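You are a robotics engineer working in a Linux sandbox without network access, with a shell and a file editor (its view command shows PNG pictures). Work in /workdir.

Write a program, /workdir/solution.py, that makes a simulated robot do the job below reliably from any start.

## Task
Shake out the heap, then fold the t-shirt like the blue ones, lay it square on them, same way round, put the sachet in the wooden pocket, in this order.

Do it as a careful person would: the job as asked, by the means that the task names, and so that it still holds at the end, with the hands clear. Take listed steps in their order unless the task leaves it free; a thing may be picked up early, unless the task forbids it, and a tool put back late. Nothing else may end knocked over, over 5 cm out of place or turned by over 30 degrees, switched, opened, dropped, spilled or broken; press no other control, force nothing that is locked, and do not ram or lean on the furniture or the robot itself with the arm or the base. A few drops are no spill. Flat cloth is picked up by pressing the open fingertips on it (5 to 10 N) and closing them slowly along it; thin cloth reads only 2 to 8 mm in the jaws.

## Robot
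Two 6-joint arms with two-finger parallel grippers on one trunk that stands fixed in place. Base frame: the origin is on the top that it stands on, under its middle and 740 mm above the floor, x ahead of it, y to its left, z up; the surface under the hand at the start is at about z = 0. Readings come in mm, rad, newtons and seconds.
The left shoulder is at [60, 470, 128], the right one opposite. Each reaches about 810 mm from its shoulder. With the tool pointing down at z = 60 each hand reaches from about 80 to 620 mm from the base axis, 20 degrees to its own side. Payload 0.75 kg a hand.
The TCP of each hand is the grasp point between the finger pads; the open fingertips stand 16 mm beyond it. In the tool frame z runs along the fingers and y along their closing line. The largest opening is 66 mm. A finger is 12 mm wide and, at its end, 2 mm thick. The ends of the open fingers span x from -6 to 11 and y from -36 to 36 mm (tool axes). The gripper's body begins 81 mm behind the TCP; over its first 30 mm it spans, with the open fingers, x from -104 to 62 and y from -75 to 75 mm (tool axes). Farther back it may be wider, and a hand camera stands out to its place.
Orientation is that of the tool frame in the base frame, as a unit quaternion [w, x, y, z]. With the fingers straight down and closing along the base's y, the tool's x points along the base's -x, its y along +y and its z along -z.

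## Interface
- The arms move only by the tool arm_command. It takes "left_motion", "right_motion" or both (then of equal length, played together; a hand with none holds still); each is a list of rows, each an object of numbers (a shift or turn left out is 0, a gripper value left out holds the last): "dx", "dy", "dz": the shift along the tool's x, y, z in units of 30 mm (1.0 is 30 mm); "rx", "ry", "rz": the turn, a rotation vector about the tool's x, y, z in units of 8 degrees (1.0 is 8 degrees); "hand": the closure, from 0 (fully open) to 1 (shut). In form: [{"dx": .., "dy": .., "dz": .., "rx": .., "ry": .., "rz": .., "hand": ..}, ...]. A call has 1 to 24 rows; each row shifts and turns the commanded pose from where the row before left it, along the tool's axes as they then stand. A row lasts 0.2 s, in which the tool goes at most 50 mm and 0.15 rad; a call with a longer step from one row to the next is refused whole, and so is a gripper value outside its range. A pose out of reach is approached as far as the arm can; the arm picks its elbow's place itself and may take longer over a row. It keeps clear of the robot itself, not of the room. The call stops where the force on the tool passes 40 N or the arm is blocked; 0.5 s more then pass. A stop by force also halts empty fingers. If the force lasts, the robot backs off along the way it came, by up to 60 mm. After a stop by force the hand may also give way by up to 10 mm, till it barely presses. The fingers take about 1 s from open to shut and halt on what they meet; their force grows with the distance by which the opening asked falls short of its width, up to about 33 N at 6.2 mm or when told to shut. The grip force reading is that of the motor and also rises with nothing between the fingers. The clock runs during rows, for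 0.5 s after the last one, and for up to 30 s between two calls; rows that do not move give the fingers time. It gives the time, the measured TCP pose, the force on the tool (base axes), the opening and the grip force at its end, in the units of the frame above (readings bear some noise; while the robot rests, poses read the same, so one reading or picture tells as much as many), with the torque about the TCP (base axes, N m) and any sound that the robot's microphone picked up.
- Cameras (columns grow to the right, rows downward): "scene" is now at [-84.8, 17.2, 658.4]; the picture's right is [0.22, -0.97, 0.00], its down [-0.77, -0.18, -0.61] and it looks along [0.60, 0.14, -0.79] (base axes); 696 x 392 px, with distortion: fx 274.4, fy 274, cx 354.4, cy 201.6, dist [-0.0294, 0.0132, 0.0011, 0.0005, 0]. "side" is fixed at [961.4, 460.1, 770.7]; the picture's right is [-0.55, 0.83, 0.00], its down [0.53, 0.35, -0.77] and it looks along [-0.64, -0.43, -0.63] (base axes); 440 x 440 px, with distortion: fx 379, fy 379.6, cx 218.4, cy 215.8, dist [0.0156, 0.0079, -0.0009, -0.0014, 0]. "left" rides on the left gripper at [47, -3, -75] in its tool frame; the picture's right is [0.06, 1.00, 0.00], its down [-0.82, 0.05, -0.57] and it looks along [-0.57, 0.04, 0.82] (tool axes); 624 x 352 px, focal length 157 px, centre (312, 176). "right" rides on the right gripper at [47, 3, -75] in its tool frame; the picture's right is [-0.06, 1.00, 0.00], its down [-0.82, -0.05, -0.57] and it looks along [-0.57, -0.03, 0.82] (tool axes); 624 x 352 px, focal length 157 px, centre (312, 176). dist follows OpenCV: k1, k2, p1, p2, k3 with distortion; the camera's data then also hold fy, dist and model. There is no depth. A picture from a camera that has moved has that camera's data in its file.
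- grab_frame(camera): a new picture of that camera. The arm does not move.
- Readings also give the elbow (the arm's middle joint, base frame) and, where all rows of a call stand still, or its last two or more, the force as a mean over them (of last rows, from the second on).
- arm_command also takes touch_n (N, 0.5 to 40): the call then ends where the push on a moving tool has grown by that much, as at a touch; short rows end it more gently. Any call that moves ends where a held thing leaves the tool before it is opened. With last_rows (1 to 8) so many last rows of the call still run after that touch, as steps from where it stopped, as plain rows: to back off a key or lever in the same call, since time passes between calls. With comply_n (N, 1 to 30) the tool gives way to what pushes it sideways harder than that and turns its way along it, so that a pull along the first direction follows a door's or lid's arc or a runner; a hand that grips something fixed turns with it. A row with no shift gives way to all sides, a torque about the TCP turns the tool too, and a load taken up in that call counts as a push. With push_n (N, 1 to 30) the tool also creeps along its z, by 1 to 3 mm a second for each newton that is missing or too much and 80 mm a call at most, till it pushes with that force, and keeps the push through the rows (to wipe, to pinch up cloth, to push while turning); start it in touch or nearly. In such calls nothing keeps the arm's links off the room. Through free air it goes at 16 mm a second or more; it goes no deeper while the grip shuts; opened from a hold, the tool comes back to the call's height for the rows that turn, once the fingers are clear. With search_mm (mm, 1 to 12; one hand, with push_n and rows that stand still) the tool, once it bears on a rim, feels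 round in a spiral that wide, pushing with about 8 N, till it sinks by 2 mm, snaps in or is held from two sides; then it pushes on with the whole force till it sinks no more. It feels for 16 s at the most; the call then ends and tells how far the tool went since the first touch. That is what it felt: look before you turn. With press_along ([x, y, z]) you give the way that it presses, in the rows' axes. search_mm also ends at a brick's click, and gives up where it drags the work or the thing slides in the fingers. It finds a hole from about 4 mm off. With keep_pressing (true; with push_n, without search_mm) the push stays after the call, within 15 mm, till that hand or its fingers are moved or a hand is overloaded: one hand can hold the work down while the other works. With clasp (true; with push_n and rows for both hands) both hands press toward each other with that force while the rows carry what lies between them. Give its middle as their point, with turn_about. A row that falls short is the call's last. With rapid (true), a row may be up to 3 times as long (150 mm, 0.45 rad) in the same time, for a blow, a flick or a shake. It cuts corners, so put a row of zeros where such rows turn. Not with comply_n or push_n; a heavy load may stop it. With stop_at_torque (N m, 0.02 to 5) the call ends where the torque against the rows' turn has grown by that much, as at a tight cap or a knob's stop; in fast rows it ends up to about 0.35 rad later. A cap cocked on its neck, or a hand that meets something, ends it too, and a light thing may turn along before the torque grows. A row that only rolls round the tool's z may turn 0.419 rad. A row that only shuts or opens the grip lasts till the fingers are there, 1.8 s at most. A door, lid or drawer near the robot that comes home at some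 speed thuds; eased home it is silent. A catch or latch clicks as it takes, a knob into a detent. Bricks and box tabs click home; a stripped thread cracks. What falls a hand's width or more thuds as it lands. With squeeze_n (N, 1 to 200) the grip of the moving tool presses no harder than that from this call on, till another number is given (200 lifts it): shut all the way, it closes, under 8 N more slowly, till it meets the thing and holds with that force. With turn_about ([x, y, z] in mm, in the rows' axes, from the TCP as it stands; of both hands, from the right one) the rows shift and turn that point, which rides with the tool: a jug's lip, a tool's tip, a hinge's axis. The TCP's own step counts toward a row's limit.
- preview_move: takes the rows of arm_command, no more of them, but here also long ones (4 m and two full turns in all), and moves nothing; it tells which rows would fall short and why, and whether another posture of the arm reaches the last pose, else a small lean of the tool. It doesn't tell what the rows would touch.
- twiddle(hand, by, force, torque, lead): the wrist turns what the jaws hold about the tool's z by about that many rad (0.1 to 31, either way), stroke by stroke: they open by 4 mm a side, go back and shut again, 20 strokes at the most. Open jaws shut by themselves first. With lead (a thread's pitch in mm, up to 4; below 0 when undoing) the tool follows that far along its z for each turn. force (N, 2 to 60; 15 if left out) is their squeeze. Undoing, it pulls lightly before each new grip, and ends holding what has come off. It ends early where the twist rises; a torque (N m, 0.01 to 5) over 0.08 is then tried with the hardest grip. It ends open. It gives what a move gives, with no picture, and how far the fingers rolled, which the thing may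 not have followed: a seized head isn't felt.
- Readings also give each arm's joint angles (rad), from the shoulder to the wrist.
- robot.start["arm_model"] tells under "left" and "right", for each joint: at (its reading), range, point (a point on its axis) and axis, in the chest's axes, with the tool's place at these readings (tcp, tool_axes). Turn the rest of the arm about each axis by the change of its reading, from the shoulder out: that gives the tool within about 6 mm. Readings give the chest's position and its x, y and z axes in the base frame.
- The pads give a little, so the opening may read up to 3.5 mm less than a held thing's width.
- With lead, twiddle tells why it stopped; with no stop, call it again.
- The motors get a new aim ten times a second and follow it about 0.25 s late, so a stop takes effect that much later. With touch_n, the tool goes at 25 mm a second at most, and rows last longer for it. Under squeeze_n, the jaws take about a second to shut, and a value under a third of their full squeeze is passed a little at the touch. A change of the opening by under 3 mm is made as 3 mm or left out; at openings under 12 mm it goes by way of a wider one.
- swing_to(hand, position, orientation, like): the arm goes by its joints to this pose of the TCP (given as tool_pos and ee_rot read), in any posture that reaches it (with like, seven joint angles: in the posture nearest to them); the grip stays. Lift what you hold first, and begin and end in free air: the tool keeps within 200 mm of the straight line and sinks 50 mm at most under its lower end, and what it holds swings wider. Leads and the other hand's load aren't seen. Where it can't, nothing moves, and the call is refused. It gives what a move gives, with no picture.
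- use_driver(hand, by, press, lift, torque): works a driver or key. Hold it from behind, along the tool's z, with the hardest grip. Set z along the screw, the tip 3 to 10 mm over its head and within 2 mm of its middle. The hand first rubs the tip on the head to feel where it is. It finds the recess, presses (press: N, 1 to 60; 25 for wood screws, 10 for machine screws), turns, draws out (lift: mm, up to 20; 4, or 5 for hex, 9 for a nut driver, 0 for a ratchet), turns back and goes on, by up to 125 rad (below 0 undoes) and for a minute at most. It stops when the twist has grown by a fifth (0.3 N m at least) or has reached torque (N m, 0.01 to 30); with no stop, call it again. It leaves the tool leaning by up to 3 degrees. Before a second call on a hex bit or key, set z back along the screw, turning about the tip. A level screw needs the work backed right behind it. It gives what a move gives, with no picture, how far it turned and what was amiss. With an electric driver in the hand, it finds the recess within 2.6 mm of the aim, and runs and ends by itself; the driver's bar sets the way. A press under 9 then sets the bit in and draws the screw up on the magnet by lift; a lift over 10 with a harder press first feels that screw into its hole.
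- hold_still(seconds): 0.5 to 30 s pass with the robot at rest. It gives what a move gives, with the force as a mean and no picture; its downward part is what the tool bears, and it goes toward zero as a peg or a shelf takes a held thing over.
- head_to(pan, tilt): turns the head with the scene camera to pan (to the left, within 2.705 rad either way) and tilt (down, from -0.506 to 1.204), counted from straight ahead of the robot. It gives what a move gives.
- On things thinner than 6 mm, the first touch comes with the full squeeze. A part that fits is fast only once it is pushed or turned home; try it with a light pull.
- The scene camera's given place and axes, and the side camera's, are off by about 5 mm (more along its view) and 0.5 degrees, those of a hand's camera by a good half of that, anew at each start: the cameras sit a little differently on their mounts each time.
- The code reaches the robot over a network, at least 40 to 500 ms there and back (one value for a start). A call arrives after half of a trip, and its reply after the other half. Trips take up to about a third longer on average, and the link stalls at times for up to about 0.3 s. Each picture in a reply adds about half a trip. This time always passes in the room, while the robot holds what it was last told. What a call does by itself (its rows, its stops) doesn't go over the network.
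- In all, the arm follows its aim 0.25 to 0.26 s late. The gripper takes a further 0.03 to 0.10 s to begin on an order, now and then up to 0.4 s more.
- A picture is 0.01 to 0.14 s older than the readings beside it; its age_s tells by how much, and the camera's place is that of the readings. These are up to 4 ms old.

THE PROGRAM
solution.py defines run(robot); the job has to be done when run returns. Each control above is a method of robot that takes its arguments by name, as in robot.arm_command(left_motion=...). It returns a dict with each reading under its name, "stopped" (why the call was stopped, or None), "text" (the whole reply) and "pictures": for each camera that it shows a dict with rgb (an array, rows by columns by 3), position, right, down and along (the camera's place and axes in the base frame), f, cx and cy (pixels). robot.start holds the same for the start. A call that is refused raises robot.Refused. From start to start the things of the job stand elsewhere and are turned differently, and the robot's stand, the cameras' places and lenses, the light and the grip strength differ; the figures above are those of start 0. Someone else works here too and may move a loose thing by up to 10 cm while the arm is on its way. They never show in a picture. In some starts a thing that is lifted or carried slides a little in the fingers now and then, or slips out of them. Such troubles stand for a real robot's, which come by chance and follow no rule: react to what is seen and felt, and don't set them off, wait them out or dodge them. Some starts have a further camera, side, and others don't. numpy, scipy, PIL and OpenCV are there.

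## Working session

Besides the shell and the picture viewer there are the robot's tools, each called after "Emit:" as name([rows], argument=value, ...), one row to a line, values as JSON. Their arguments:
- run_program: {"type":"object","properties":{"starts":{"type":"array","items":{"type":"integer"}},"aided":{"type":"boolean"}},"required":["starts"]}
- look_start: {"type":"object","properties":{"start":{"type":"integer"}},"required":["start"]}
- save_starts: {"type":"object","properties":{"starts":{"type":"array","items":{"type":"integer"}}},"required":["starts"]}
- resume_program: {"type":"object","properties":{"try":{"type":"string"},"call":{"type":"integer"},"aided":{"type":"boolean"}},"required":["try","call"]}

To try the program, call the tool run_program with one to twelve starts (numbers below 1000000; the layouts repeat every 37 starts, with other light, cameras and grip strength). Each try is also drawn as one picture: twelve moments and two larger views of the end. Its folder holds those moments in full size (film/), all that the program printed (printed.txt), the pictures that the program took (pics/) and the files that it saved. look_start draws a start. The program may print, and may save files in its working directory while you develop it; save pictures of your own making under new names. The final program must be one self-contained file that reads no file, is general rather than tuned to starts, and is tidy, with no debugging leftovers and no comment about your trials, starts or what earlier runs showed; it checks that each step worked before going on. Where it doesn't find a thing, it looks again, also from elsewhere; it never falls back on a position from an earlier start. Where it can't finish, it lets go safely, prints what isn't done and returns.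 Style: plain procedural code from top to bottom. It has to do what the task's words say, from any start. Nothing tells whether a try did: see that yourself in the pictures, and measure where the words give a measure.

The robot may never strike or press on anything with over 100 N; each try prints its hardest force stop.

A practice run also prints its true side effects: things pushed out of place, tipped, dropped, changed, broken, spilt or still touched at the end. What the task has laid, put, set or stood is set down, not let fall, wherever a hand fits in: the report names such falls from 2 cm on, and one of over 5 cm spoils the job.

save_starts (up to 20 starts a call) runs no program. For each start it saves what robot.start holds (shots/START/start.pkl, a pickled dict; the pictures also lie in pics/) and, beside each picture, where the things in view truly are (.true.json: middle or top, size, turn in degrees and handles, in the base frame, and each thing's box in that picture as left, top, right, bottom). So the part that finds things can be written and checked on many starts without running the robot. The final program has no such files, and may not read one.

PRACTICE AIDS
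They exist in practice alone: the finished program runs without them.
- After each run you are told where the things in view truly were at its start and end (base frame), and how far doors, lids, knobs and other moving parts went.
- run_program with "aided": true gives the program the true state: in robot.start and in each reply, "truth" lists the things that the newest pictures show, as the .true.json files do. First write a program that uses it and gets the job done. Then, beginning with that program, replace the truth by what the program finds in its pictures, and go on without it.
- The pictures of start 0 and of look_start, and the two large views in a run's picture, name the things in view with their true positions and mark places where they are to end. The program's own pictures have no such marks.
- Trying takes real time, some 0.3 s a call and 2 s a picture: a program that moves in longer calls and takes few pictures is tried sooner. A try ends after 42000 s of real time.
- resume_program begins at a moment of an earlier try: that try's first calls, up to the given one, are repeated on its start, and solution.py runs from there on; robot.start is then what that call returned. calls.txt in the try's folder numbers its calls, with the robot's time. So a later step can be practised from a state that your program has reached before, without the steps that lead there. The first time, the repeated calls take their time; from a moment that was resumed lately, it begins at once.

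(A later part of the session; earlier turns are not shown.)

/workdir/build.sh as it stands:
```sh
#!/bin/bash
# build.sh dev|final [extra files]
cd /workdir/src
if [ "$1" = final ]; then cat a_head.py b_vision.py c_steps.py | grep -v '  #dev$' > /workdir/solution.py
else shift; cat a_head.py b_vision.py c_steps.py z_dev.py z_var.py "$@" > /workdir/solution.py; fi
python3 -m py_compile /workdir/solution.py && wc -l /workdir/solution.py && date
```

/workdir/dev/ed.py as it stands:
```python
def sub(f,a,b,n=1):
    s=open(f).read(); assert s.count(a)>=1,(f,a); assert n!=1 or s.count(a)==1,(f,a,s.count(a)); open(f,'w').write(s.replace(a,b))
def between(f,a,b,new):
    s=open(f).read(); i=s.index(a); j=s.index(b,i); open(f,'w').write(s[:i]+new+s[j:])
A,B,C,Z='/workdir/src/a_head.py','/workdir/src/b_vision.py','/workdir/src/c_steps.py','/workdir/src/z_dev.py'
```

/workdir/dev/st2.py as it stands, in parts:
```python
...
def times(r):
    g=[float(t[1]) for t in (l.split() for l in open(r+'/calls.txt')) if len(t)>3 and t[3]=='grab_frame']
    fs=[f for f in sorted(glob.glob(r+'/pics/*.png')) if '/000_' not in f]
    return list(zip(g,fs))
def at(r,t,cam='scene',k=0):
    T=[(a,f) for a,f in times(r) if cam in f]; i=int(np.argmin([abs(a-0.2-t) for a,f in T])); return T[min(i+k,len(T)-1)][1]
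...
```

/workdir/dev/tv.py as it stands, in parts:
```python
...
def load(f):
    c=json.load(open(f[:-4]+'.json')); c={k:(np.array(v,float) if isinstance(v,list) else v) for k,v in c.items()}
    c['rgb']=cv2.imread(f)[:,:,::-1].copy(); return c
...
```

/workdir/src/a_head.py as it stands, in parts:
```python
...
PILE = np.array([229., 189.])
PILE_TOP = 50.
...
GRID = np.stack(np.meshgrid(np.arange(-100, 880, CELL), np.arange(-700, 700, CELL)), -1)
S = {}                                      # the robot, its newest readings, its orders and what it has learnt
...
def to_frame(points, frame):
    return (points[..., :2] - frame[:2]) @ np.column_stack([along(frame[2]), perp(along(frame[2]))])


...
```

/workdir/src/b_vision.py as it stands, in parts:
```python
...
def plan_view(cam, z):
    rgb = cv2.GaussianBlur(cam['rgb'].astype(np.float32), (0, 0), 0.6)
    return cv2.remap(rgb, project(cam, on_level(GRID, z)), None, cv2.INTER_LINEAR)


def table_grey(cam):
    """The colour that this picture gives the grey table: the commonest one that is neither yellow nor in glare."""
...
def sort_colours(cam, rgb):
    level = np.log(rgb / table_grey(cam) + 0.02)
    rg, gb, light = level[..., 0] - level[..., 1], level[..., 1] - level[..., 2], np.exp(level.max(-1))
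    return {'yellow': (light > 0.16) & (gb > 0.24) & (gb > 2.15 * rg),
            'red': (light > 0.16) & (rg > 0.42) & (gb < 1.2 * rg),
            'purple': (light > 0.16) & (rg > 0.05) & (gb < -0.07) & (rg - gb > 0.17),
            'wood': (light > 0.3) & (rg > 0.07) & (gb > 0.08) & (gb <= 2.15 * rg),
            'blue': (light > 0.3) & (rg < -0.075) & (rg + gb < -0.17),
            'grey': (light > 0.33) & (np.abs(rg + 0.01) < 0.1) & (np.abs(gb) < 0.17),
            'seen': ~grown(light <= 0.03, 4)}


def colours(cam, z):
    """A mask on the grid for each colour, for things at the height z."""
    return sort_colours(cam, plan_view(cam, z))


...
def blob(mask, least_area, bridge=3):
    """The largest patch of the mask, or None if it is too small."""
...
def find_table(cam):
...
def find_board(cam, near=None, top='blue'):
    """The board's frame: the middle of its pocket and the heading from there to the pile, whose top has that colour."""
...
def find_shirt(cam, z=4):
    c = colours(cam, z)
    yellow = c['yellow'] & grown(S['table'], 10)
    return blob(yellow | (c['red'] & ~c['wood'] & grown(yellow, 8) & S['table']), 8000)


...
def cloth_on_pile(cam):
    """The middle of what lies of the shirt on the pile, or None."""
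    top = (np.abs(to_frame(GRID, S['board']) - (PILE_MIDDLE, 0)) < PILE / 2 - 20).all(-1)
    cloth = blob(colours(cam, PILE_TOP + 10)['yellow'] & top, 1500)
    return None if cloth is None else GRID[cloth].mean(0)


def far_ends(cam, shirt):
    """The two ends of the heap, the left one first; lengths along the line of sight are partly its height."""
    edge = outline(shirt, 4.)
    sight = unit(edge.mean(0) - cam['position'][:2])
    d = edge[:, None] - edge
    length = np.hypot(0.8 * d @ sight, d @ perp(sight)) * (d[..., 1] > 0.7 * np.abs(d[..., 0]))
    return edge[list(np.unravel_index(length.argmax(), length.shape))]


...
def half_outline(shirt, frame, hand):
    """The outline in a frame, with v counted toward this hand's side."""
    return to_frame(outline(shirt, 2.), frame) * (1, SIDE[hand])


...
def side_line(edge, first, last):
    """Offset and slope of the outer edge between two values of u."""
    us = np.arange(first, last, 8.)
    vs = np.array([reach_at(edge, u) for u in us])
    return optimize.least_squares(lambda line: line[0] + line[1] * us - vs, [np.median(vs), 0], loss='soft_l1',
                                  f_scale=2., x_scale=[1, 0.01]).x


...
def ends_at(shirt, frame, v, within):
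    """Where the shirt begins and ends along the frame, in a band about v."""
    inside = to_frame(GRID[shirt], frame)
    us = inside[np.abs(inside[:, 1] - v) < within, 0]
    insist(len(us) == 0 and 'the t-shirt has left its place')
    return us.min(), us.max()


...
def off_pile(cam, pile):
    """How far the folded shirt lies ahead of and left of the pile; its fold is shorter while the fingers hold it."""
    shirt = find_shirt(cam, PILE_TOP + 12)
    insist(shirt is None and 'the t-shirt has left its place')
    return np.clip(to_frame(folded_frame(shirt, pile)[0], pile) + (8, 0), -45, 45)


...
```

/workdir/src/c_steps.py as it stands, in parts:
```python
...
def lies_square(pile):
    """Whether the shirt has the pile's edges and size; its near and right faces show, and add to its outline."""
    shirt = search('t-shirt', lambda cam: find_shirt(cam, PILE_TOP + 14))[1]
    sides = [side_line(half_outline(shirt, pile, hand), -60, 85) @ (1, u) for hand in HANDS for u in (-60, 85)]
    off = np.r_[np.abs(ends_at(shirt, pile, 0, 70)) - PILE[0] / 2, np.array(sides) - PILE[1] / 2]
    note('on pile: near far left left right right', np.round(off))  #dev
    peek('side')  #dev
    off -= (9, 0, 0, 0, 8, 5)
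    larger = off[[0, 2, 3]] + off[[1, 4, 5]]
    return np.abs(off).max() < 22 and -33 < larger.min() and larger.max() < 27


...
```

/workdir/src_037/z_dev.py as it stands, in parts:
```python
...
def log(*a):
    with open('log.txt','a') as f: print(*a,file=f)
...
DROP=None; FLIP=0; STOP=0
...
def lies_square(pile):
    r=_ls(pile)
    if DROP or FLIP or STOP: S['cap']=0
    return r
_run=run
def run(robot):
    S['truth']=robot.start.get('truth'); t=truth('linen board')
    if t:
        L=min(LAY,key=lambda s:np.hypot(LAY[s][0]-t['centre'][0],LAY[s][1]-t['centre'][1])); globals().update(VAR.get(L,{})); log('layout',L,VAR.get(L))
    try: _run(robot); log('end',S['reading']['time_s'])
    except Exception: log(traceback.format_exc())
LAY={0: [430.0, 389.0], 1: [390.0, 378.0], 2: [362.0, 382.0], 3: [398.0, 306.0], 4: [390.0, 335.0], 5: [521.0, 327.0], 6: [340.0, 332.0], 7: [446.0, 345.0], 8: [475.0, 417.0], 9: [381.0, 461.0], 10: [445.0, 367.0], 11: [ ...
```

View /workdir/view/m.png

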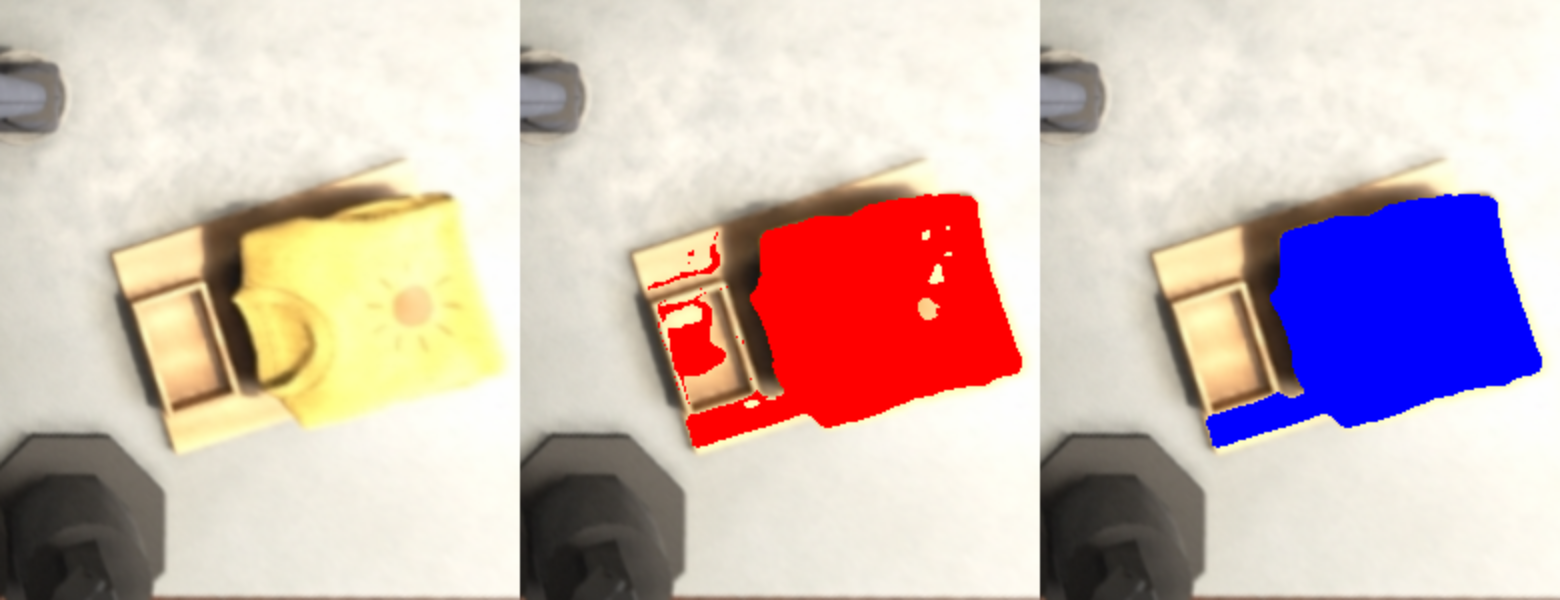

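```bash
cd /workdir/runs; cat > /tmp/g4.py <<'E'
import sys,glob,re,os; sys.path.insert(0,'/workdir/dev'); sys.path.insert(0,'/workdir')
from tv import load
import numpy as np, cv2, solution as m
rows=[]
for f in ['035_start137/pics/040_scene.png','037_start146/pics/158_scene.png','037_start153/pics/167_scene.png','037_start144/pics/149_scene.png']:
    cam=load(f); v=m.plan_view(cam,4); c=m.colours(cam,4)
    level=np.log(v/m.table_grey(cam)+0.02); rg,gb=level[...,0]-level[...,1],level[...,1]-level[...,2]
    a=v.astype(np.uint8)[...,::-1].copy(); b=a.copy(); b[c['yellow']]=(0,0,255); b[c['yellow']&(gb<0.42)]=(255,0,0)
    rows.append(np.vstack([x[180:680,30:430] for x in (a,b)]))
cv2.imwrite('/workdir/view/m.png',np.hstack(rows))
E
python3 /tmp/g4.py
```

```text
(no output)
```

View /workdir/view/m.png

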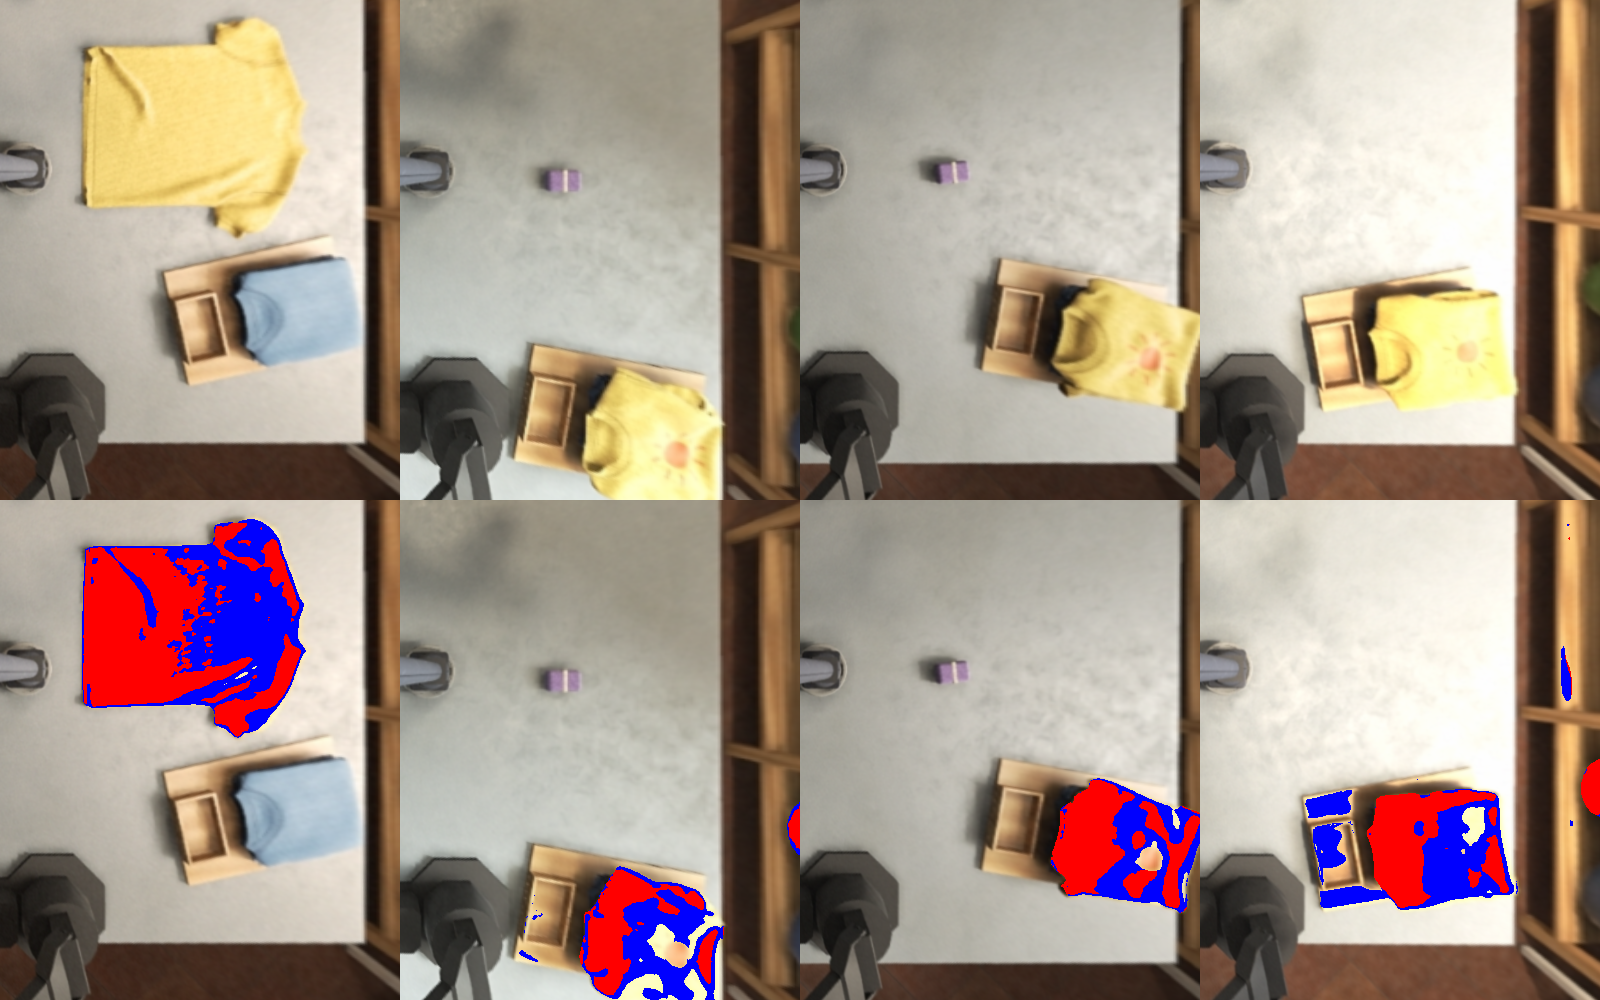

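```bash
cd /workdir; python3 - <<'E'
import sys; sys.path.insert(0,'dev')
from ed import *
sub(B,"""            'red': (light""","""            'pale': (rgb[..., 0] > 248) & (gb < 0.42),
            'red': (light""")
sub(B,'''def far_ends(cam, shirt):''','''def find_laid_shirt(cam, pile):
    """The shirt on the pile, without the wood before it and to its right, which glare may turn pale yellow."""
    shirt, wood = find_shirt(cam, PILE_TOP + 13), (to_frame(GRID, pile) < -PILE / 2).any(-1)
    return None if shirt is None else blob(shirt & ~(wood & colours(cam, PILE_TOP + 13)['pale']), 8000)


def far_ends(cam, shirt):''')
sub(B,"shirt = find_shirt(cam, PILE_TOP + 12)","shirt = find_laid_shirt(cam, pile)")
sub(C,"lambda cam: find_shirt(cam, PILE_TOP + 14))","lambda cam: find_laid_shirt(cam, pile))")
E
./build.sh dev; cd runs; cat > /tmp/g5.py <<'E'
import sys,glob,re,os; sys.path.insert(0,'/workdir/dev'); sys.path.insert(0,'/workdir')
from tv import load
import numpy as np, cv2, solution as m
from st2 import times, at
for r in sorted(glob.glob('03[4567]_*')):
    try:
        L=open(r+'/log.txt').read(); pile=np.array(re.findall(r'hang pile \[([^\]]*)\]',L)[-1].split(),float)
        to=float(re.findall(r'== ([\d.]+) on pile',L)[-1])
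    except Exception: continue
    cam=load(at(r,to)); m.S['table']=m.find_table(load([f for t,f in times(r) if 'scene' in f and t>1][0]))
    out=[]
    for shirt in (m.find_shirt(cam,64),m.find_laid_shirt(cam,pile)):
        sides = [m.side_line(m.half_outline(shirt, pile, hand), -60, 85) @ (1, u) for hand in m.HANDS for u in (-60, 85)]
        off = np.r_[np.abs(m.ends_at(shirt, pile, 0, 70)) - m.PILE[0] / 2, np.array(sides) - m.PILE[1] / 2]
        out.append(np.round(off).astype(int))
    off -= (9, 0, 0, 0, 8, 5); larger = off[[0, 2, 3]] + off[[1, 4, 5]]
    print(r,*out,np.round(larger),np.abs(off).max() < 22 and -33 < larger.min() and larger.max() < 27)
E
python3 /tmp/g5.py
cat > /tmp/g6.py <<'E'
import sys,glob,re,os; sys.path.insert(0,'/workdir/dev'); sys.path.insert(0,'/workdir')
from tv import load
import numpy as np, cv2, solution as m
from st2 import times, at
n=0
for r in sorted(glob.glob('03[4567]_*')+glob.glob('02[3-9]_*')):
    try: L=open(r+'/log.txt').read()
    except Exception: continue
    ts=[float(t) for t in re.findall(r'== ([\d.]+) shake out',L)]
    if not ts: continue
    cam=load([f for t,f in times(r) if 'scene' in f and t>1][0]); m.S['table']=m.find_table(cam); m.S['board']=m.find_board(cam)
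    if m.S['board'] is None: print('no board',r); continue
    for t in ts:
        p=m.cloth_on_pile(load(at(r,t))); n+=1
        if p is not None: print(r,t,p,at(r,t))
print(n)
E
python3 /tmp/g6.py
```

```text
1669 /workdir/solution.py
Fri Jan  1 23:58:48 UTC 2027
034_start127 [14 -2 -3  2 16 -1] [14 -2 -3  3 15 -1] [ 3.  5. -3.] True
035_start129 [10 -4 21  2 36 11] [10 -3 22  3 35 11] [-2. 49.  8.] False
035_start130 [17 -1  2 -9  7 -5] [17  0  3 -8  7 -5] [  8.   2. -18.] True
035_start131 [17  6 16 10 22  2] [17  7 17 11 22  2] [14. 30.  8.] False
035_start132 [14 -3 24 12 22  7] [14 -3 25 12 22  6] [ 2. 39. 14.] False
035_start133 [ 14  -1  24 -11   2   7] [ 14   0  25 -10   1   7] [ 5. 18. -8.] False
035_start134 [21  2  8  4 25 -7] [20  3  9  5 25 -7] [14. 26. -7.] True
035_start135 [17  1 16 -4  5  6] [17  1 17 -3  5  6] [ 9. 14. -2.] True
035_start136 [13  3  3  0 14 -5] [13  3  4  0 14 -5] [  8.  10. -10.] True
035_start137 [16 -3 11 -3  9 -4] [16 -2 12 -2  9 -4] [  5.  13. -11.] True
035_start138 [13  7 10  8 28 -5] [13  8 11  8 27 -5] [12. 30. -2.] False
035_start140 [17  9  3  3 19 -7] [16 10  4  4 18 -7] [17. 14. -8.] True
035_start178 [ 5 -5 25  4 21 16] [ 5 -4 26  5 21 15] [-8. 39. 15.] False
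036_start129 [ 12  -5   1  -8  12 -18] [ 11  -5   1  -8  11 -18] [ -2.   5. -31.] False
036_start130 [ 15   1  -1 -12  12  -1] [ 16   2   0 -11  12  -1] [  8.   4. -17.] True
036_start132 [ 7  1  1 -3  8 -1] [ 6  2  2 -2  7 -1] [-1.  1. -7.] True
036_start133 [ 14  -2 -11 -11  13 -19] [ 12  -2 -11 -11  12 -19] [  1.  -7. -35.] False
036_start134 [ 19   5  -1  -1   8 -10] [ 18   6  -1  -1   8 -10] [ 15.  -1. -16.] True
036_start135 [ 20  -1  -2  -9  15 -11] [ 19   0  -2  -7  15 -11] [ 10.   5. -24.] True
036_start136 [20  6 -2 -4  9 -5] [20  7 -2 -4  9 -5] [ 18.  -1. -14.] True
036_start137 [10 -5  6 -1 10 -6] [10 -4  6  0 10 -6] [ -3.   8. -11.] True
036_start138 [13  6 10 -1  8  9] [13  6 11  0  8  9] [10. 11.  4.] True
036_start140 [ 18   6 -13  -6  16 -32] [ 18   7 -12  -5  16 -32] [ 15.  -5. -42.] False
036_start178 [  9  -2   9 -12  20  -6] [  9   0  10 -11  20  -6] [ -1.  22. -23.] True
037_start142 [13  0 22 15 16 16] [13  1 22 16 15 15] [ 5. 30. 26.] False
037_start143 [15 -4 16 15 32  3] [14 -4 17 16 32  3] [ 2. 40. 13.] False
037_start144 [111  -2   1  -1  15   5] [15 -1  1  0 14  5] [ 5.  8. -0.] True
037_start145 [7 0 0 1 9 0] [ 6  2  1  1  9 -1] [-2.  2. -4.] True
037_start146 [18  4 16 -2 24  9] [18  4 17 -1 24  9] [13. 33.  3.] False
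037_start147 [21 13 18  2  3  5] [20 14 19  2  3  5] [25. 14.  2.] True
037_start148 [31  3 29  8 73 11] [30  4 30  8 74 10] [25. 96. 14.] False
037_start149 [13  4  5  2 16 -4] [11  5  5  3 16 -4] [ 7. 13. -6.] True
037_start150 [ 35  -7   1 -16  -6 -11] [ 33  -6   2 -15  -7 -11] [ 18. -13. -30.] False
037_start151 [ 9  0 22  6 14 16] [ 9  1 23  7 14 15] [ 1. 29. 17.] False
037_start152 [10  0  3  1 19  2] [ 9  0  4  2 18  1] [ 0. 14. -2.] True
037_start153 [16  3 -1 -3 19 -8] [16  5  0 -2 19 -8] [ 12.  11. -16.] TrueTraceback (most recent call last):
  File "/tmp/g6.py", line 11, in <module>
    cam=load([f for t,f in times(r) if 'scene' in f and t>1][0]); m.S['table']=m.find_table(cam); m.S['board']=m.find_board(cam)
             ~~~~~~~~~~~~~~~~~~~~~~~~~~~~~~~~~~~~~~~~~~~~~~~^^^
IndexError: list index out of range
```

```bash
cd /workdir; cat dev/dry7.py; (time K=unreach,STOP,MISHAP,Trace python3 dev/dry7.py) 2>&1 | tail -60
```

```text
"""dry run of solution.py (dev build) in a painted world; checks reach, rows, clearances"""
import sys,glob,os,traceback; sys.path.insert(0,'/workdir/dev')
from fake import *
from tv import load
import cv2
from multiprocessing import Pool
FLAT=[(0,158),(248,158),(245,195),(330,230),(385,135),(425,55),(412,0)]
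def one(n):
    out=[]; spec=importlib.util.spec_from_file_location('sol','/workdir/solution.py'); m=importlib.util.module_from_spec(spec); spec.loader.exec_module(m)
    f=Fake(n); f.st['text']=''; vec=m.vec; T={t['name']:t for t in f.start['truth']}
    for h in m.HANDS: f.st[h+'_grip_force']=30; f.st[h+'_force']=[0,0,11]
    keys=os.environ.get('K','reach,STOP,MISHAP,Trace,not found,MISSED,AGAIN').split(',')
    def lg(*a):
        s=' '.join(map(str,a))
        if any(k in s for k in keys) and 'TimeUp' not in s: out.append(s)
    exec(os.environ.get('X',''),m.__dict__); m.log=lg; m.peek=lambda *a:None
    real=f.start['pictures']['scene']; table=m.find_table(real); b=T['linen board']
    pk=T.get('wooden pocket'); a=(pk['yaw']-90) if pk else b['yaw']-90; a=(a+90)%180-90
    W=dict(board=vec(*(np.array(b['centre'][:2])-129*m.along(a)),a),shirt=np.array(T['yellow t-shirt']['corners'])[:,:2],z=4,sachet=vec(*T['sachet']['centre'][:2],T['sachet']['yaw']),front=False)
    table=cv2.fillConvexPoly(np.zeros(table.shape,np.uint8),cv2.convexHull(m.cells(np.vstack([m.GRID[table],[[-50,400],[-50,-380]]])).astype(np.int32)),1)>0
    m.S['table']=table; hs=m.find_shirt(real)
    if hs is not None and hs.sum()*4>24000: W['shirt']=m.outline(hs,8.)
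    def sym(half,x): return m.place(np.array(half+[(u,-v) for u,v in half[::-1]],float),x)
    def render(cam,hide=False):
        H,Wd=cam['rgb'].shape[:2]; v,u=np.indices((H,Wd)); d=((u-cam['cx'])/cam['f'])[...,None]*cam['right']+((v-cam['cy'])/cam['f'])[...,None]*cam['down']+cam['along']
        img=np.full((H,Wd,3),(40,30,25),np.uint8)
        def paint(mask,z,col):
            t=(z-cam['position'][2])/np.minimum(d[...,2],-1e-3); c=m.cells(cam['position']+d*t[...,None]).astype(np.float32)
            img[(cv2.remap(mask.astype(np.uint8),c,None,cv2.INTER_NEAREST)>0)&(t>0)]=col
        poly=lambda P:cv2.fillPoly(np.zeros(table.shape,np.uint8),[(m.cells(P)*16).round().astype(np.int32)],1,shift=4)
        paint(table,0,(170,170,168)); paint(poly(sym([(-41,115),(299,115)],W['board'])),4,(215,165,115))
        pile=vec(*m.place((177,-2),W['board']),W['board'][2])
        for z in(10,26,42): paint(poly(sym([(-112,48),(-88,90),(100,89),(110,78)],pile)),z,(120,160,215))
        if not hide:
            P=sym([(-112,48),(-88,95),(110,95)],pile) if W['z']>50 else W['shirt']; paint(poly(P),W['z'],(225,205,80))
            if W['front']: paint(m.around(m.place((280,0),W['x']),17),4,(230,110,80))
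        paint(poly(sym([(-32,21),(32,21)],W['sachet'])),11,(130,100,170)); cam['rgb']=img; return cam
    def grab(camera):
        f.t+=0.2
        if camera=='scene':
            pan,tilt=m.S['view']; al=vec(np.cos(pan)*np.cos(tilt),np.sin(pan)*np.cos(tilt),-np.sin(tilt)); ri=vec(np.sin(pan),-np.cos(pan),0)
            if W.get('sliding'): W['board']=m.S['board']
            cam=dict(rgb=real['rgb'],position=np.array(real['position']),along=al,right=ri,down=np.cross(al,ri),f=274.,cx=354.,cy=201.); return {'pictures':{camera:render(cam,m.holds('left') and m.holds('right') and W.get('step') not in('fold_shoulders','lay_on_pile','lead_fold'))}}
        p,R=m.measured(camera); s=m.SIDE[camera]
        cam=dict(rgb=np.zeros((352,624,3)),position=p+R@vec(47,-3*s,-91),right=R@vec(.06*s,1,0),down=R@vec(-.82,.05*s,-.57),along=R@vec(-.57,.04*s,.82),f=157.,cx=312.,cy=176.)
        return {'pictures':{camera:render(cam,m.holds(camera) and m.S['squeeze']!=9)}}
    f.grab_frame=grab; times=[]
    def after(name,fn,before=None):
        g=getattr(m,name)
        def w(*a,**k):
            if before: before(*a)
            W['step']=name; r=g(*a,**k); fn(*a); times.append(f'{name}:{f.t:.0f}'); return r
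        setattr(m,name,w)
    cp=m.choose_place
    def choose(*a): W['at']=cp(*a); return W['at']
    m.choose_place=choose
    after('spread_heap',lambda *a:W.update(shirt=sym([(0,158),(248,158),(310,215),(315,0)],vec(W['at'][0]+320,W['at'][1],180))))
    after('draw_nearer',lambda *a:W.update(shirt=W['shirt']+(-80,-80)))
    def cone():
        if 'tip' in W: W['shirt']=np.array([W['tip'],(450,90),(545,30),(450,-70)],float); del W['tip']
    after('put_down',cone,lambda:W.update(tip=(130,100 if m.holds('left') else -240)) if m.holds('left')!=m.holds('right') else None)
    flip=[bool(os.environ.get('FLIP'))]
    def laid(*a): W['x']=vec(*W['at'],0); W.update(shirt=sym(FLAT,W['x']),front=flip[0]); flip[0]=False
    after('lay_from_hem',laid)
    after('lay_crosswise',lambda *a:W.update(front=False,shirt=sym([(0,158),(248,158),(260,0)],vec(350,58,-90))))
    after('fold_edges',lambda *a:W.update(shirt=sym([(0,m.WAIST_LINE+6),(100,m.WAIST_LINE+8)]+FLAT[1:] if a[3]==16 else [(0,m.WAIST_LINE+4),(210,(m.WAIST_LINE+2*m.CUFF_LINE)/3+11),(412,m.CUFF_LINE+4),(425,55),(412,0)],W['x'])))
    after('fold_shoulders',lambda *a:W.update(shirt=sym([(0,55),(25,m.CUFF_LINE+12),(240,m.CUFF_LINE+17)],vec(W["x"][0]+np.clip(200-W["x"][0],0,93)-62,W['x'][1],0))))
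    after('slide_board',lambda *a:W.update(sliding=False),lambda *a:W.update(sliding=True))
    after('lift_by_fold',lambda *a:None); after('make_room',lambda *a:W.update(shirt=sym([(0,55),(25,90),(240,87)],vec(170,-70,0)))); after('lead_fold',lambda *a:W.update(z=64) if a[1]>0 else None); after('lay_on_pile',lambda *a:None)
    after('take_sachet',lambda *a:None); after('hand_across',lambda *a:W.update(sachet=vec(265,15,0))); after('put_in_pocket',lambda *a:W.update(sachet=W['board']+(0,0,90)))
    pts=np.array([[x,y,z] for x in(26,46,66) for y in(-22,0,22) for z in(-97,-68)]+[[s*20,t*75,-81] for s in(-1,1) for t in(-1,1)]+[[x,s*25,-81] for s in(-1,0,1) for x in(-104,-70)]+[[0,0,16],[0,0,-30]],float)
    cmd=f.arm_command; worst={}
    def ac(left_motion=None,right_motion=None,**o):
        for i in range(len(left_motion or right_motion)):
            r=cmd(left_motion and left_motion[i:i+1],right_motion and right_motion[i:i+1],**o); f.t-=0.7; B={}
            def rec(k,d):
                if d<worst.get(k,(1e9,))[0]: worst[k]=(round(float(d)),*([] if ':' in k else [W.get('step')]),round(f.t))
            for h in m.HANDS:
                q=r[h+'_ee_rot']; R=Rot.from_quat([*q[1:],q[0]]).as_matrix(); B[h]=P=np.array(r[h+'_tool_pos'])+pts@R.T
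                Q=np.c_[np.abs(m.to_frame(P,W['board'])-(177,0))-m.PILE/2,P[:,2]-max(50,W['z']+14 if W.get('step')!='lead_fold' else 0)]
                if not(W.get('step')=='lead_fold' and P[-2,1]>60): rec('pile',(np.linalg.norm(np.maximum(Q,0),axis=1)+np.minimum(Q.max(1),0)).min() if not W.get('sliding') else 99)
                rec('table',P[:-2,2].min()); j=m.joints(h,P[-2],R)
                if j is None or j[1]>1.21 or j[2]<0.66 or j[2]>2.95 or abs(j[3])>2.9 or j[4]>2.18 or abs(j[5])>3.05: rec('joint '+h+str(None if j is None else np.round(j,1)) if 0 else 'joint '+h,-1); worst.setdefault('q',None if j is None else np.round(j,2).tolist())
                wr=P[-2]-216*R[:,2]; L=np.linspace(m.SHOULDER[h],wr,30); rec('pole',min(np.linalg.norm(L[:,:2],axis=1).min(),np.linalg.norm(P[:,:2],axis=1).min()))
                if m.S['squeeze']==9 and r[h+'_gripper_width']<=5: f.st[h+'_gripper_width']=r[h+'_gripper_width']=42
            if os.environ.get('Q') and W.get('step')==os.environ['Q']: out.append(' '.join(f"{np.round(B[h][-2])} {np.round(m.joints(h,B[h][-2],m.measured(h)[1]),2) if m.joints(h,B[h][-2],m.measured(h)[1]) is not None else None}" for h in m.HANDS))
            rec('hands'+(':'+str(W.get('step')) if W.get('step') in('fold_edges','fold_shoulders','lift_by_fold','lead_fold') else ''),np.linalg.norm(B['left'][:,None]-B['right'],axis=-1).min())
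        f.t+=0.7; return r
    f.arm_command=ac; m.CAP=999; m.print=lambda *a:out.append('PRINT '+str(a))
    m.run(f)
    return f"== {n} t={f.t:.0f} {' '.join(times) if os.environ.get('T') else times[-1:]} {worst}\n"+''.join('    '+l[:1500 if 'Trace' in l else 200]+'\n' for l in out[:int(os.environ.get('N',6))])
if __name__=='__main__':
    ns=list(map(int,sys.argv[1:])) or range(37)
    with Pool(min(len(ns),os.cpu_count())) as p:
        for s in p.imap(one,ns): print(s,end='')
       MISHAP RuntimeError: the t-shirt is not folded neatly
       MISHAP RuntimeError: the t-shirt is not folded neatly
== 19 t=441 ['put_in_pocket:440'] {'pile': (5, 'spread_heap', 9), 'table': (28, 'lift_by_fold', 360), 'pole': (47, 'fold_shoulders', 339), 'hands': (104, 'spread_heap', 237), 'hands:fold_edges': (65, 61), 'hands:fold_shoulders': (3, 101), 'hands:lift_by_fold': (28, 355), 'hands:lead_fold': (39, 360)}
       MISHAP RuntimeError: the t-shirt is not folded neatly
       MISHAP RuntimeError: the t-shirt is not folded neatly
== 20 t=442 ['put_in_pocket:442'] {'pile': (11, 'lift_by_fold', 360), 'table': (14, 'spread_heap', 9), 'pole': (46, 'fold_shoulders', 339), 'hands': (69, None, 0), 'hands:fold_edges': (65, 290), 'hands:fold_shoulders': (4, 101), 'hands:lift_by_fold': (28, 355), 'hands:lead_fold': (40, 361)}
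       MISHAP RuntimeError: the t-shirt is not folded neatly
       MISHAP RuntimeError: the t-shirt is not folded neatly
== 21 t=441 ['put_in_pocket:440'] {'pile': (25, 'spread_heap', 9), 'table': (21, 'fold_shoulders', 103), 'pole': (43, 'fold_shoulders', 110), 'hands': (98, 'spread_heap', 11), 'hands:fold_edges': (64, 291), 'hands:fold_shoulders': (19, 101), 'hands:lift_by_fold': (28, 355), 'hands:lead_fold': (38, 361)}
       MISHAP RuntimeError: the t-shirt is not folded neatly
       MISHAP RuntimeError: the t-shirt is not folded neatly
== 22 t=440 ['put_in_pocket:440'] {'pile': (11, 'lift_by_fold', 360), 'table': (28, 'lift_by_fold', 360), 'pole': (46, 'fold_shoulders', 339), 'hands': (83, None, 0), 'hands:fold_edges': (65, 290), 'hands:fold_shoulders': (5, 329), 'hands:lift_by_fold': (28, 355), 'hands:lead_fold': (40, 361)}
       MISHAP RuntimeError: the t-shirt is not folded neatly
       MISHAP RuntimeError: the t-shirt is not folded neatly
== 23 t=439 ['put_in_pocket:439'] {'pile': (11, 'lift_by_fold', 359), 'table': (28, 'lift_by_fold', 359), 'pole': (46, 'fold_shoulders', 110), 'hands': (99, 'spread_heap', 11), 'hands:fold_edges': (65, 61), 'hands:fold_shoulders': (2, 100), 'hands:lift_by_fold': (27, 354), 'hands:lead_fold': (39, 359)}
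       MISHAP RuntimeError: the t-shirt is not folded neatly
       MISHAP RuntimeError: the t-shirt is not folded neatly
== 24 t=440 ['put_in_pocket:439'] {'pile': (19, 'lift_by_fold', 358), 'table': (28, 'fold_shoulders', 102), 'pole': (46, 'fold_shoulders', 339), 'hands': (102, 'spread_heap', 11), 'hands:fold_edges': (64, 60), 'hands:fold_shoulders': (14, 100), 'hands:lift_by_fold': (27, 354), 'hands:lead_fold': (40, 360)}
       MISHAP RuntimeError: the t-shirt is not folded neatly
       MISHAP RuntimeError: the t-shirt is not folded neatly
== 25 t=438 ['put_in_pocket:438'] {'pile': (12, 'lift_by_fold', 358), 'table': (11, 'spread_heap', 11), 'pole': (56, 'fold_shoulders', 337), 'hands': (104, 'spread_heap', 123), 'hands:fold_edges': (65, 62), 'hands:fold_shoulders': (1, 328), 'hands:lift_by_fold': (27, 353), 'hands:lead_fold': (37, 359)}
       MISHAP RuntimeError: the t-shirt is not folded neatly
       MISHAP RuntimeError: the t-shirt is not folded neatly
== 26 t=441 ['put_in_pocket:441'] {'pile': (13, 'lift_by_fold', 360), 'table': (17, 'fold_shoulders', 102), 'pole': (43, 'fold_shoulders', 339), 'hands': (93, 'spread_heap', 11), 'hands:fold_edges': (64, 290), 'hands:fold_shoulders': (19, 215), 'hands:lift_by_fold': (27, 355), 'hands:lead_fold': (39, 361)}
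       MISHAP RuntimeError: the t-shirt is not folded neatly
       MISHAP RuntimeError: the t-shirt is not folded neatly
== 27 t=442 ['put_in_pocket:442'] {'pile': (11, 'lift_by_fold', 360), 'table': (14, 'spread_heap', 11), 'pole': (47, 'fold_shoulders', 339), 'hands': (108, 'spread_heap', 237), 'hands:fold_edges': (65, 62), 'hands:fold_shoulders': (2, 101), 'hands:lift_by_fold': (27, 355), 'hands:lead_fold': (39, 361)}
       MISHAP RuntimeError: the t-shirt is not folded neatly
       MISHAP RuntimeError: the t-shirt is not folded neatly
== 28 t=456 ['put_in_pocket:456'] {'pile': (11, 'lift_by_fold', 374), 'table': (28, 'lift_by_fold', 374), 'pole': (48, 'fold_shoulders', 123), 'hands': (80, 'spread_heap', 24), 'hands:fold_edges': (65, 74), 'hands:fold_shoulders': (5, 342), 'hands:lift_by_fold': (27, 369), 'hands:lead_fold': (37, 375)}
       MISHAP RuntimeError: the t-shirt is not folded neatly
       MISHAP RuntimeError: the t-shirt is not folded neatly
== 29 t=440 ['put_in_pocket:440'] {'pile': (11, 'lift_by_fold', 360), 'table': (28, 'lift_by_fold', 360), 'pole': (47, 'fold_shoulders', 110), 'hands': (92, None, 0), 'hands:fold_edges': (64, 290), 'hands:fold_shoulders': (4, 329), 'hands:lift_by_fold': (27, 355), 'hands:lead_fold': (38, 361)}
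       MISHAP RuntimeError: the t-shirt is not folded neatly
       MISHAP RuntimeError: the t-shirt is not folded neatly
== 30 t=465 ['put_in_pocket:465'] {'pile': (15, 'lift_by_fold', 378), 'table': (26, 'lift_by_fold', 347), 'pole': (28, 'fold_shoulders', 110), 'hands': (106, 'spread_heap', 123), 'hands:fold_edges': (43, 312), 'hands:fold_shoulders': (2, 100), 'hands:lift_by_fold': (27, 375), 'hands:lead_fold': (38, 410)}
       MISHAP RuntimeError: the t-shirt is not folded neatly
       MISHAP RuntimeError: the t-shirt is not folded neatly
== 31 t=439 ['put_in_pocket:439'] {'pile': (11, 'lift_by_fold', 359), 'table': (28, 'lift_by_fold', 359), 'pole': (46, 'fold_shoulders', 110), 'hands': (76, None, 0), 'hands:fold_edges': (64, 61), 'hands:fold_shoulders': (4, 100), 'hands:lift_by_fold': (27, 354), 'hands:lead_fold': (38, 360)}
       MISHAP RuntimeError: the t-shirt is not folded neatly
       MISHAP RuntimeError: the t-shirt is not folded neatly
== 32 t=439 ['put_in_pocket:439'] {'pile': (11, 'lift_by_fold', 358), 'table': (28, 'lift_by_fold', 358), 'pole': (46, 'fold_shoulders', 223), 'hands': (95, 'spread_heap', 11), 'hands:fold_edges': (65, 289), 'hands:fold_shoulders': (5, 328), 'hands:lift_by_fold': (27, 353), 'hands:lead_fold': (39, 359)}
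       MISHAP RuntimeError: the t-shirt is not folded neatly
       MISHAP RuntimeError: the t-shirt is not folded neatly
== 33 t=439 ['put_in_pocket:438'] {'pile': (15, 'lift_by_fold', 358), 'table': (28, 'lift_by_fold', 358), 'pole': (44, 'fold_shoulders', 338), 'hands': (88, 'spread_heap', 11), 'hands:fold_edges': (65, 289), 'hands:fold_shoulders': (9, 328), 'hands:lift_by_fold': (27, 353), 'hands:lead_fold': (39, 359)}
       MISHAP RuntimeError: the t-shirt is not folded neatly
       MISHAP RuntimeError: the t-shirt is not folded neatly
== 34 t=441 ['put_in_pocket:440'] {'pile': (4, 'spread_heap', 9), 'table': (17, 'fold_shoulders', 103), 'pole': (41, 'fold_shoulders', 111), 'hands': (87, 'spread_heap', 12), 'hands:fold_edges': (64, 291), 'hands:fold_shoulders': (24, 101), 'hands:lift_by_fold': (27, 355), 'hands:lead_fold': (40, 361)}
       MISHAP RuntimeError: the t-shirt is not folded neatly
       MISHAP RuntimeError: the t-shirt is not folded neatly
== 35 t=440 ['put_in_pocket:439'] {'pile': (12, 'lift_by_fold', 359), 'table': (27, 'lift_by_fold', 359), 'pole': (53, 'fold_shoulders', 338), 'hands': (92, 'spread_heap', 11), 'hands:fold_edges': (65, 289), 'hands:fold_shoulders': (1, 100), 'hands:lift_by_fold': (27, 354), 'hands:lead_fold': (38, 360)}
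       MISHAP RuntimeError: the t-shirt is not folded neatly
       MISHAP RuntimeError: the t-shirt is not folded neatly
== 36 t=440 ['put_in_pocket:439'] {'pile': (11, 'lift_by_fold', 358), 'table': (28, 'lift_by_fold', 359), 'pole': (45, 'fold_shoulders', 338), 'hands': (81, 'spread_heap', 11), 'hands:fold_edges': (65, 61), 'hands:fold_shoulders': (4, 329), 'hands:lift_by_fold': (27, 354), 'hands:lead_fold': (39, 359)}
       MISHAP RuntimeError: the t-shirt is not folded neatly
       MISHAP RuntimeError: the t-shirt is not folded neatly

real	6m21.391s
user	11m0.909s
sys	0m55.453s
```

```bash
cd /workdir; python3 - <<'E'
import sys; sys.path.insert(0,'dev')
from ed import *
sub(Z,"""    if DROP or FLIP or STOP: S['cap']=0
    return r
""","""    if DROP or FLIP or STOP: S['cap']=0
    if REDO and not S.get('redone'): S['redone']=1; log('forced redo'); return False
    return r
REDO=0; REFOLD=0
_in,_fs=is_neat,fold_in_sides
def is_neat(*a):
    r=_in(*a)
    if REFOLD and not S.get('redone'): S['redone']=1; log('forced refold'); return False
    return r
def fold_in_sides(*a):
    if S.get('redone') and REDO: S['cap']=0
    return _fs(*a)
""")
E
cat > src/z_var.py <<'E'
CAP=560; STOP=0
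VAR={6:dict(REDO=1),13:dict(REDO=1),9:dict(REFOLD=1)}
E
./build.sh dev; sed -i 's/m.CUFF_LINE+12),(240,m.CUFF_LINE+17)/m.CUFF_LINE+20),(240,m.CUFF_LINE+24)/' dev/dry7.py; K=unreach,STOP,MISHAP,Trace,forced python3 dev/dry7.py 6 7; sed -i 's/cam=load(\[f for t,f in times(r) if .scene. in f and t>1\]\[0\]);/fs=[f for t,f in times(r) if "scene" in f and t>1]\n    if not fs: continue\n    cam=load(fs[0]);/' /tmp/g6.py; cd runs; timeout 400 python3 /tmp/g6.py
```

```text
1679 /workdir/solution.py
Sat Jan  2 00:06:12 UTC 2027
== 6 t=1005 ['put_down:986'] {'pile': (-12, 'put_down', 992), 'table': (28, 'lift_by_fold', 130), 'pole': (38, 'fold_shoulders', 110), 'hands': (89, 'spread_heap', 11), 'hands:fold_edges': (65, 61), 'hands:fold_shoulders': (3, 100), 'hands:lift_by_fold': (27, 125), 'hands:lead_fold': (39, 131)}
    forced redo
       MISHAP RuntimeError: the t-shirt does not lie square
       MISHAP RuntimeError: the t-shirt does not come to lie flat
       MISHAP RuntimeError: the t-shirt does not come to lie flat
== 7 t=211 ['put_in_pocket:211'] {'pile': (11, 'lift_by_fold', 131), 'table': (28, 'lift_by_fold', 131), 'pole': (46, 'fold_shoulders', 110), 'hands': (90, 'spread_heap', 12), 'hands:fold_edges': (64, 61), 'hands:fold_shoulders': (5, 100), 'hands:lift_by_fold': (27, 126), 'hands:lead_fold': (38, 132)}
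199
```

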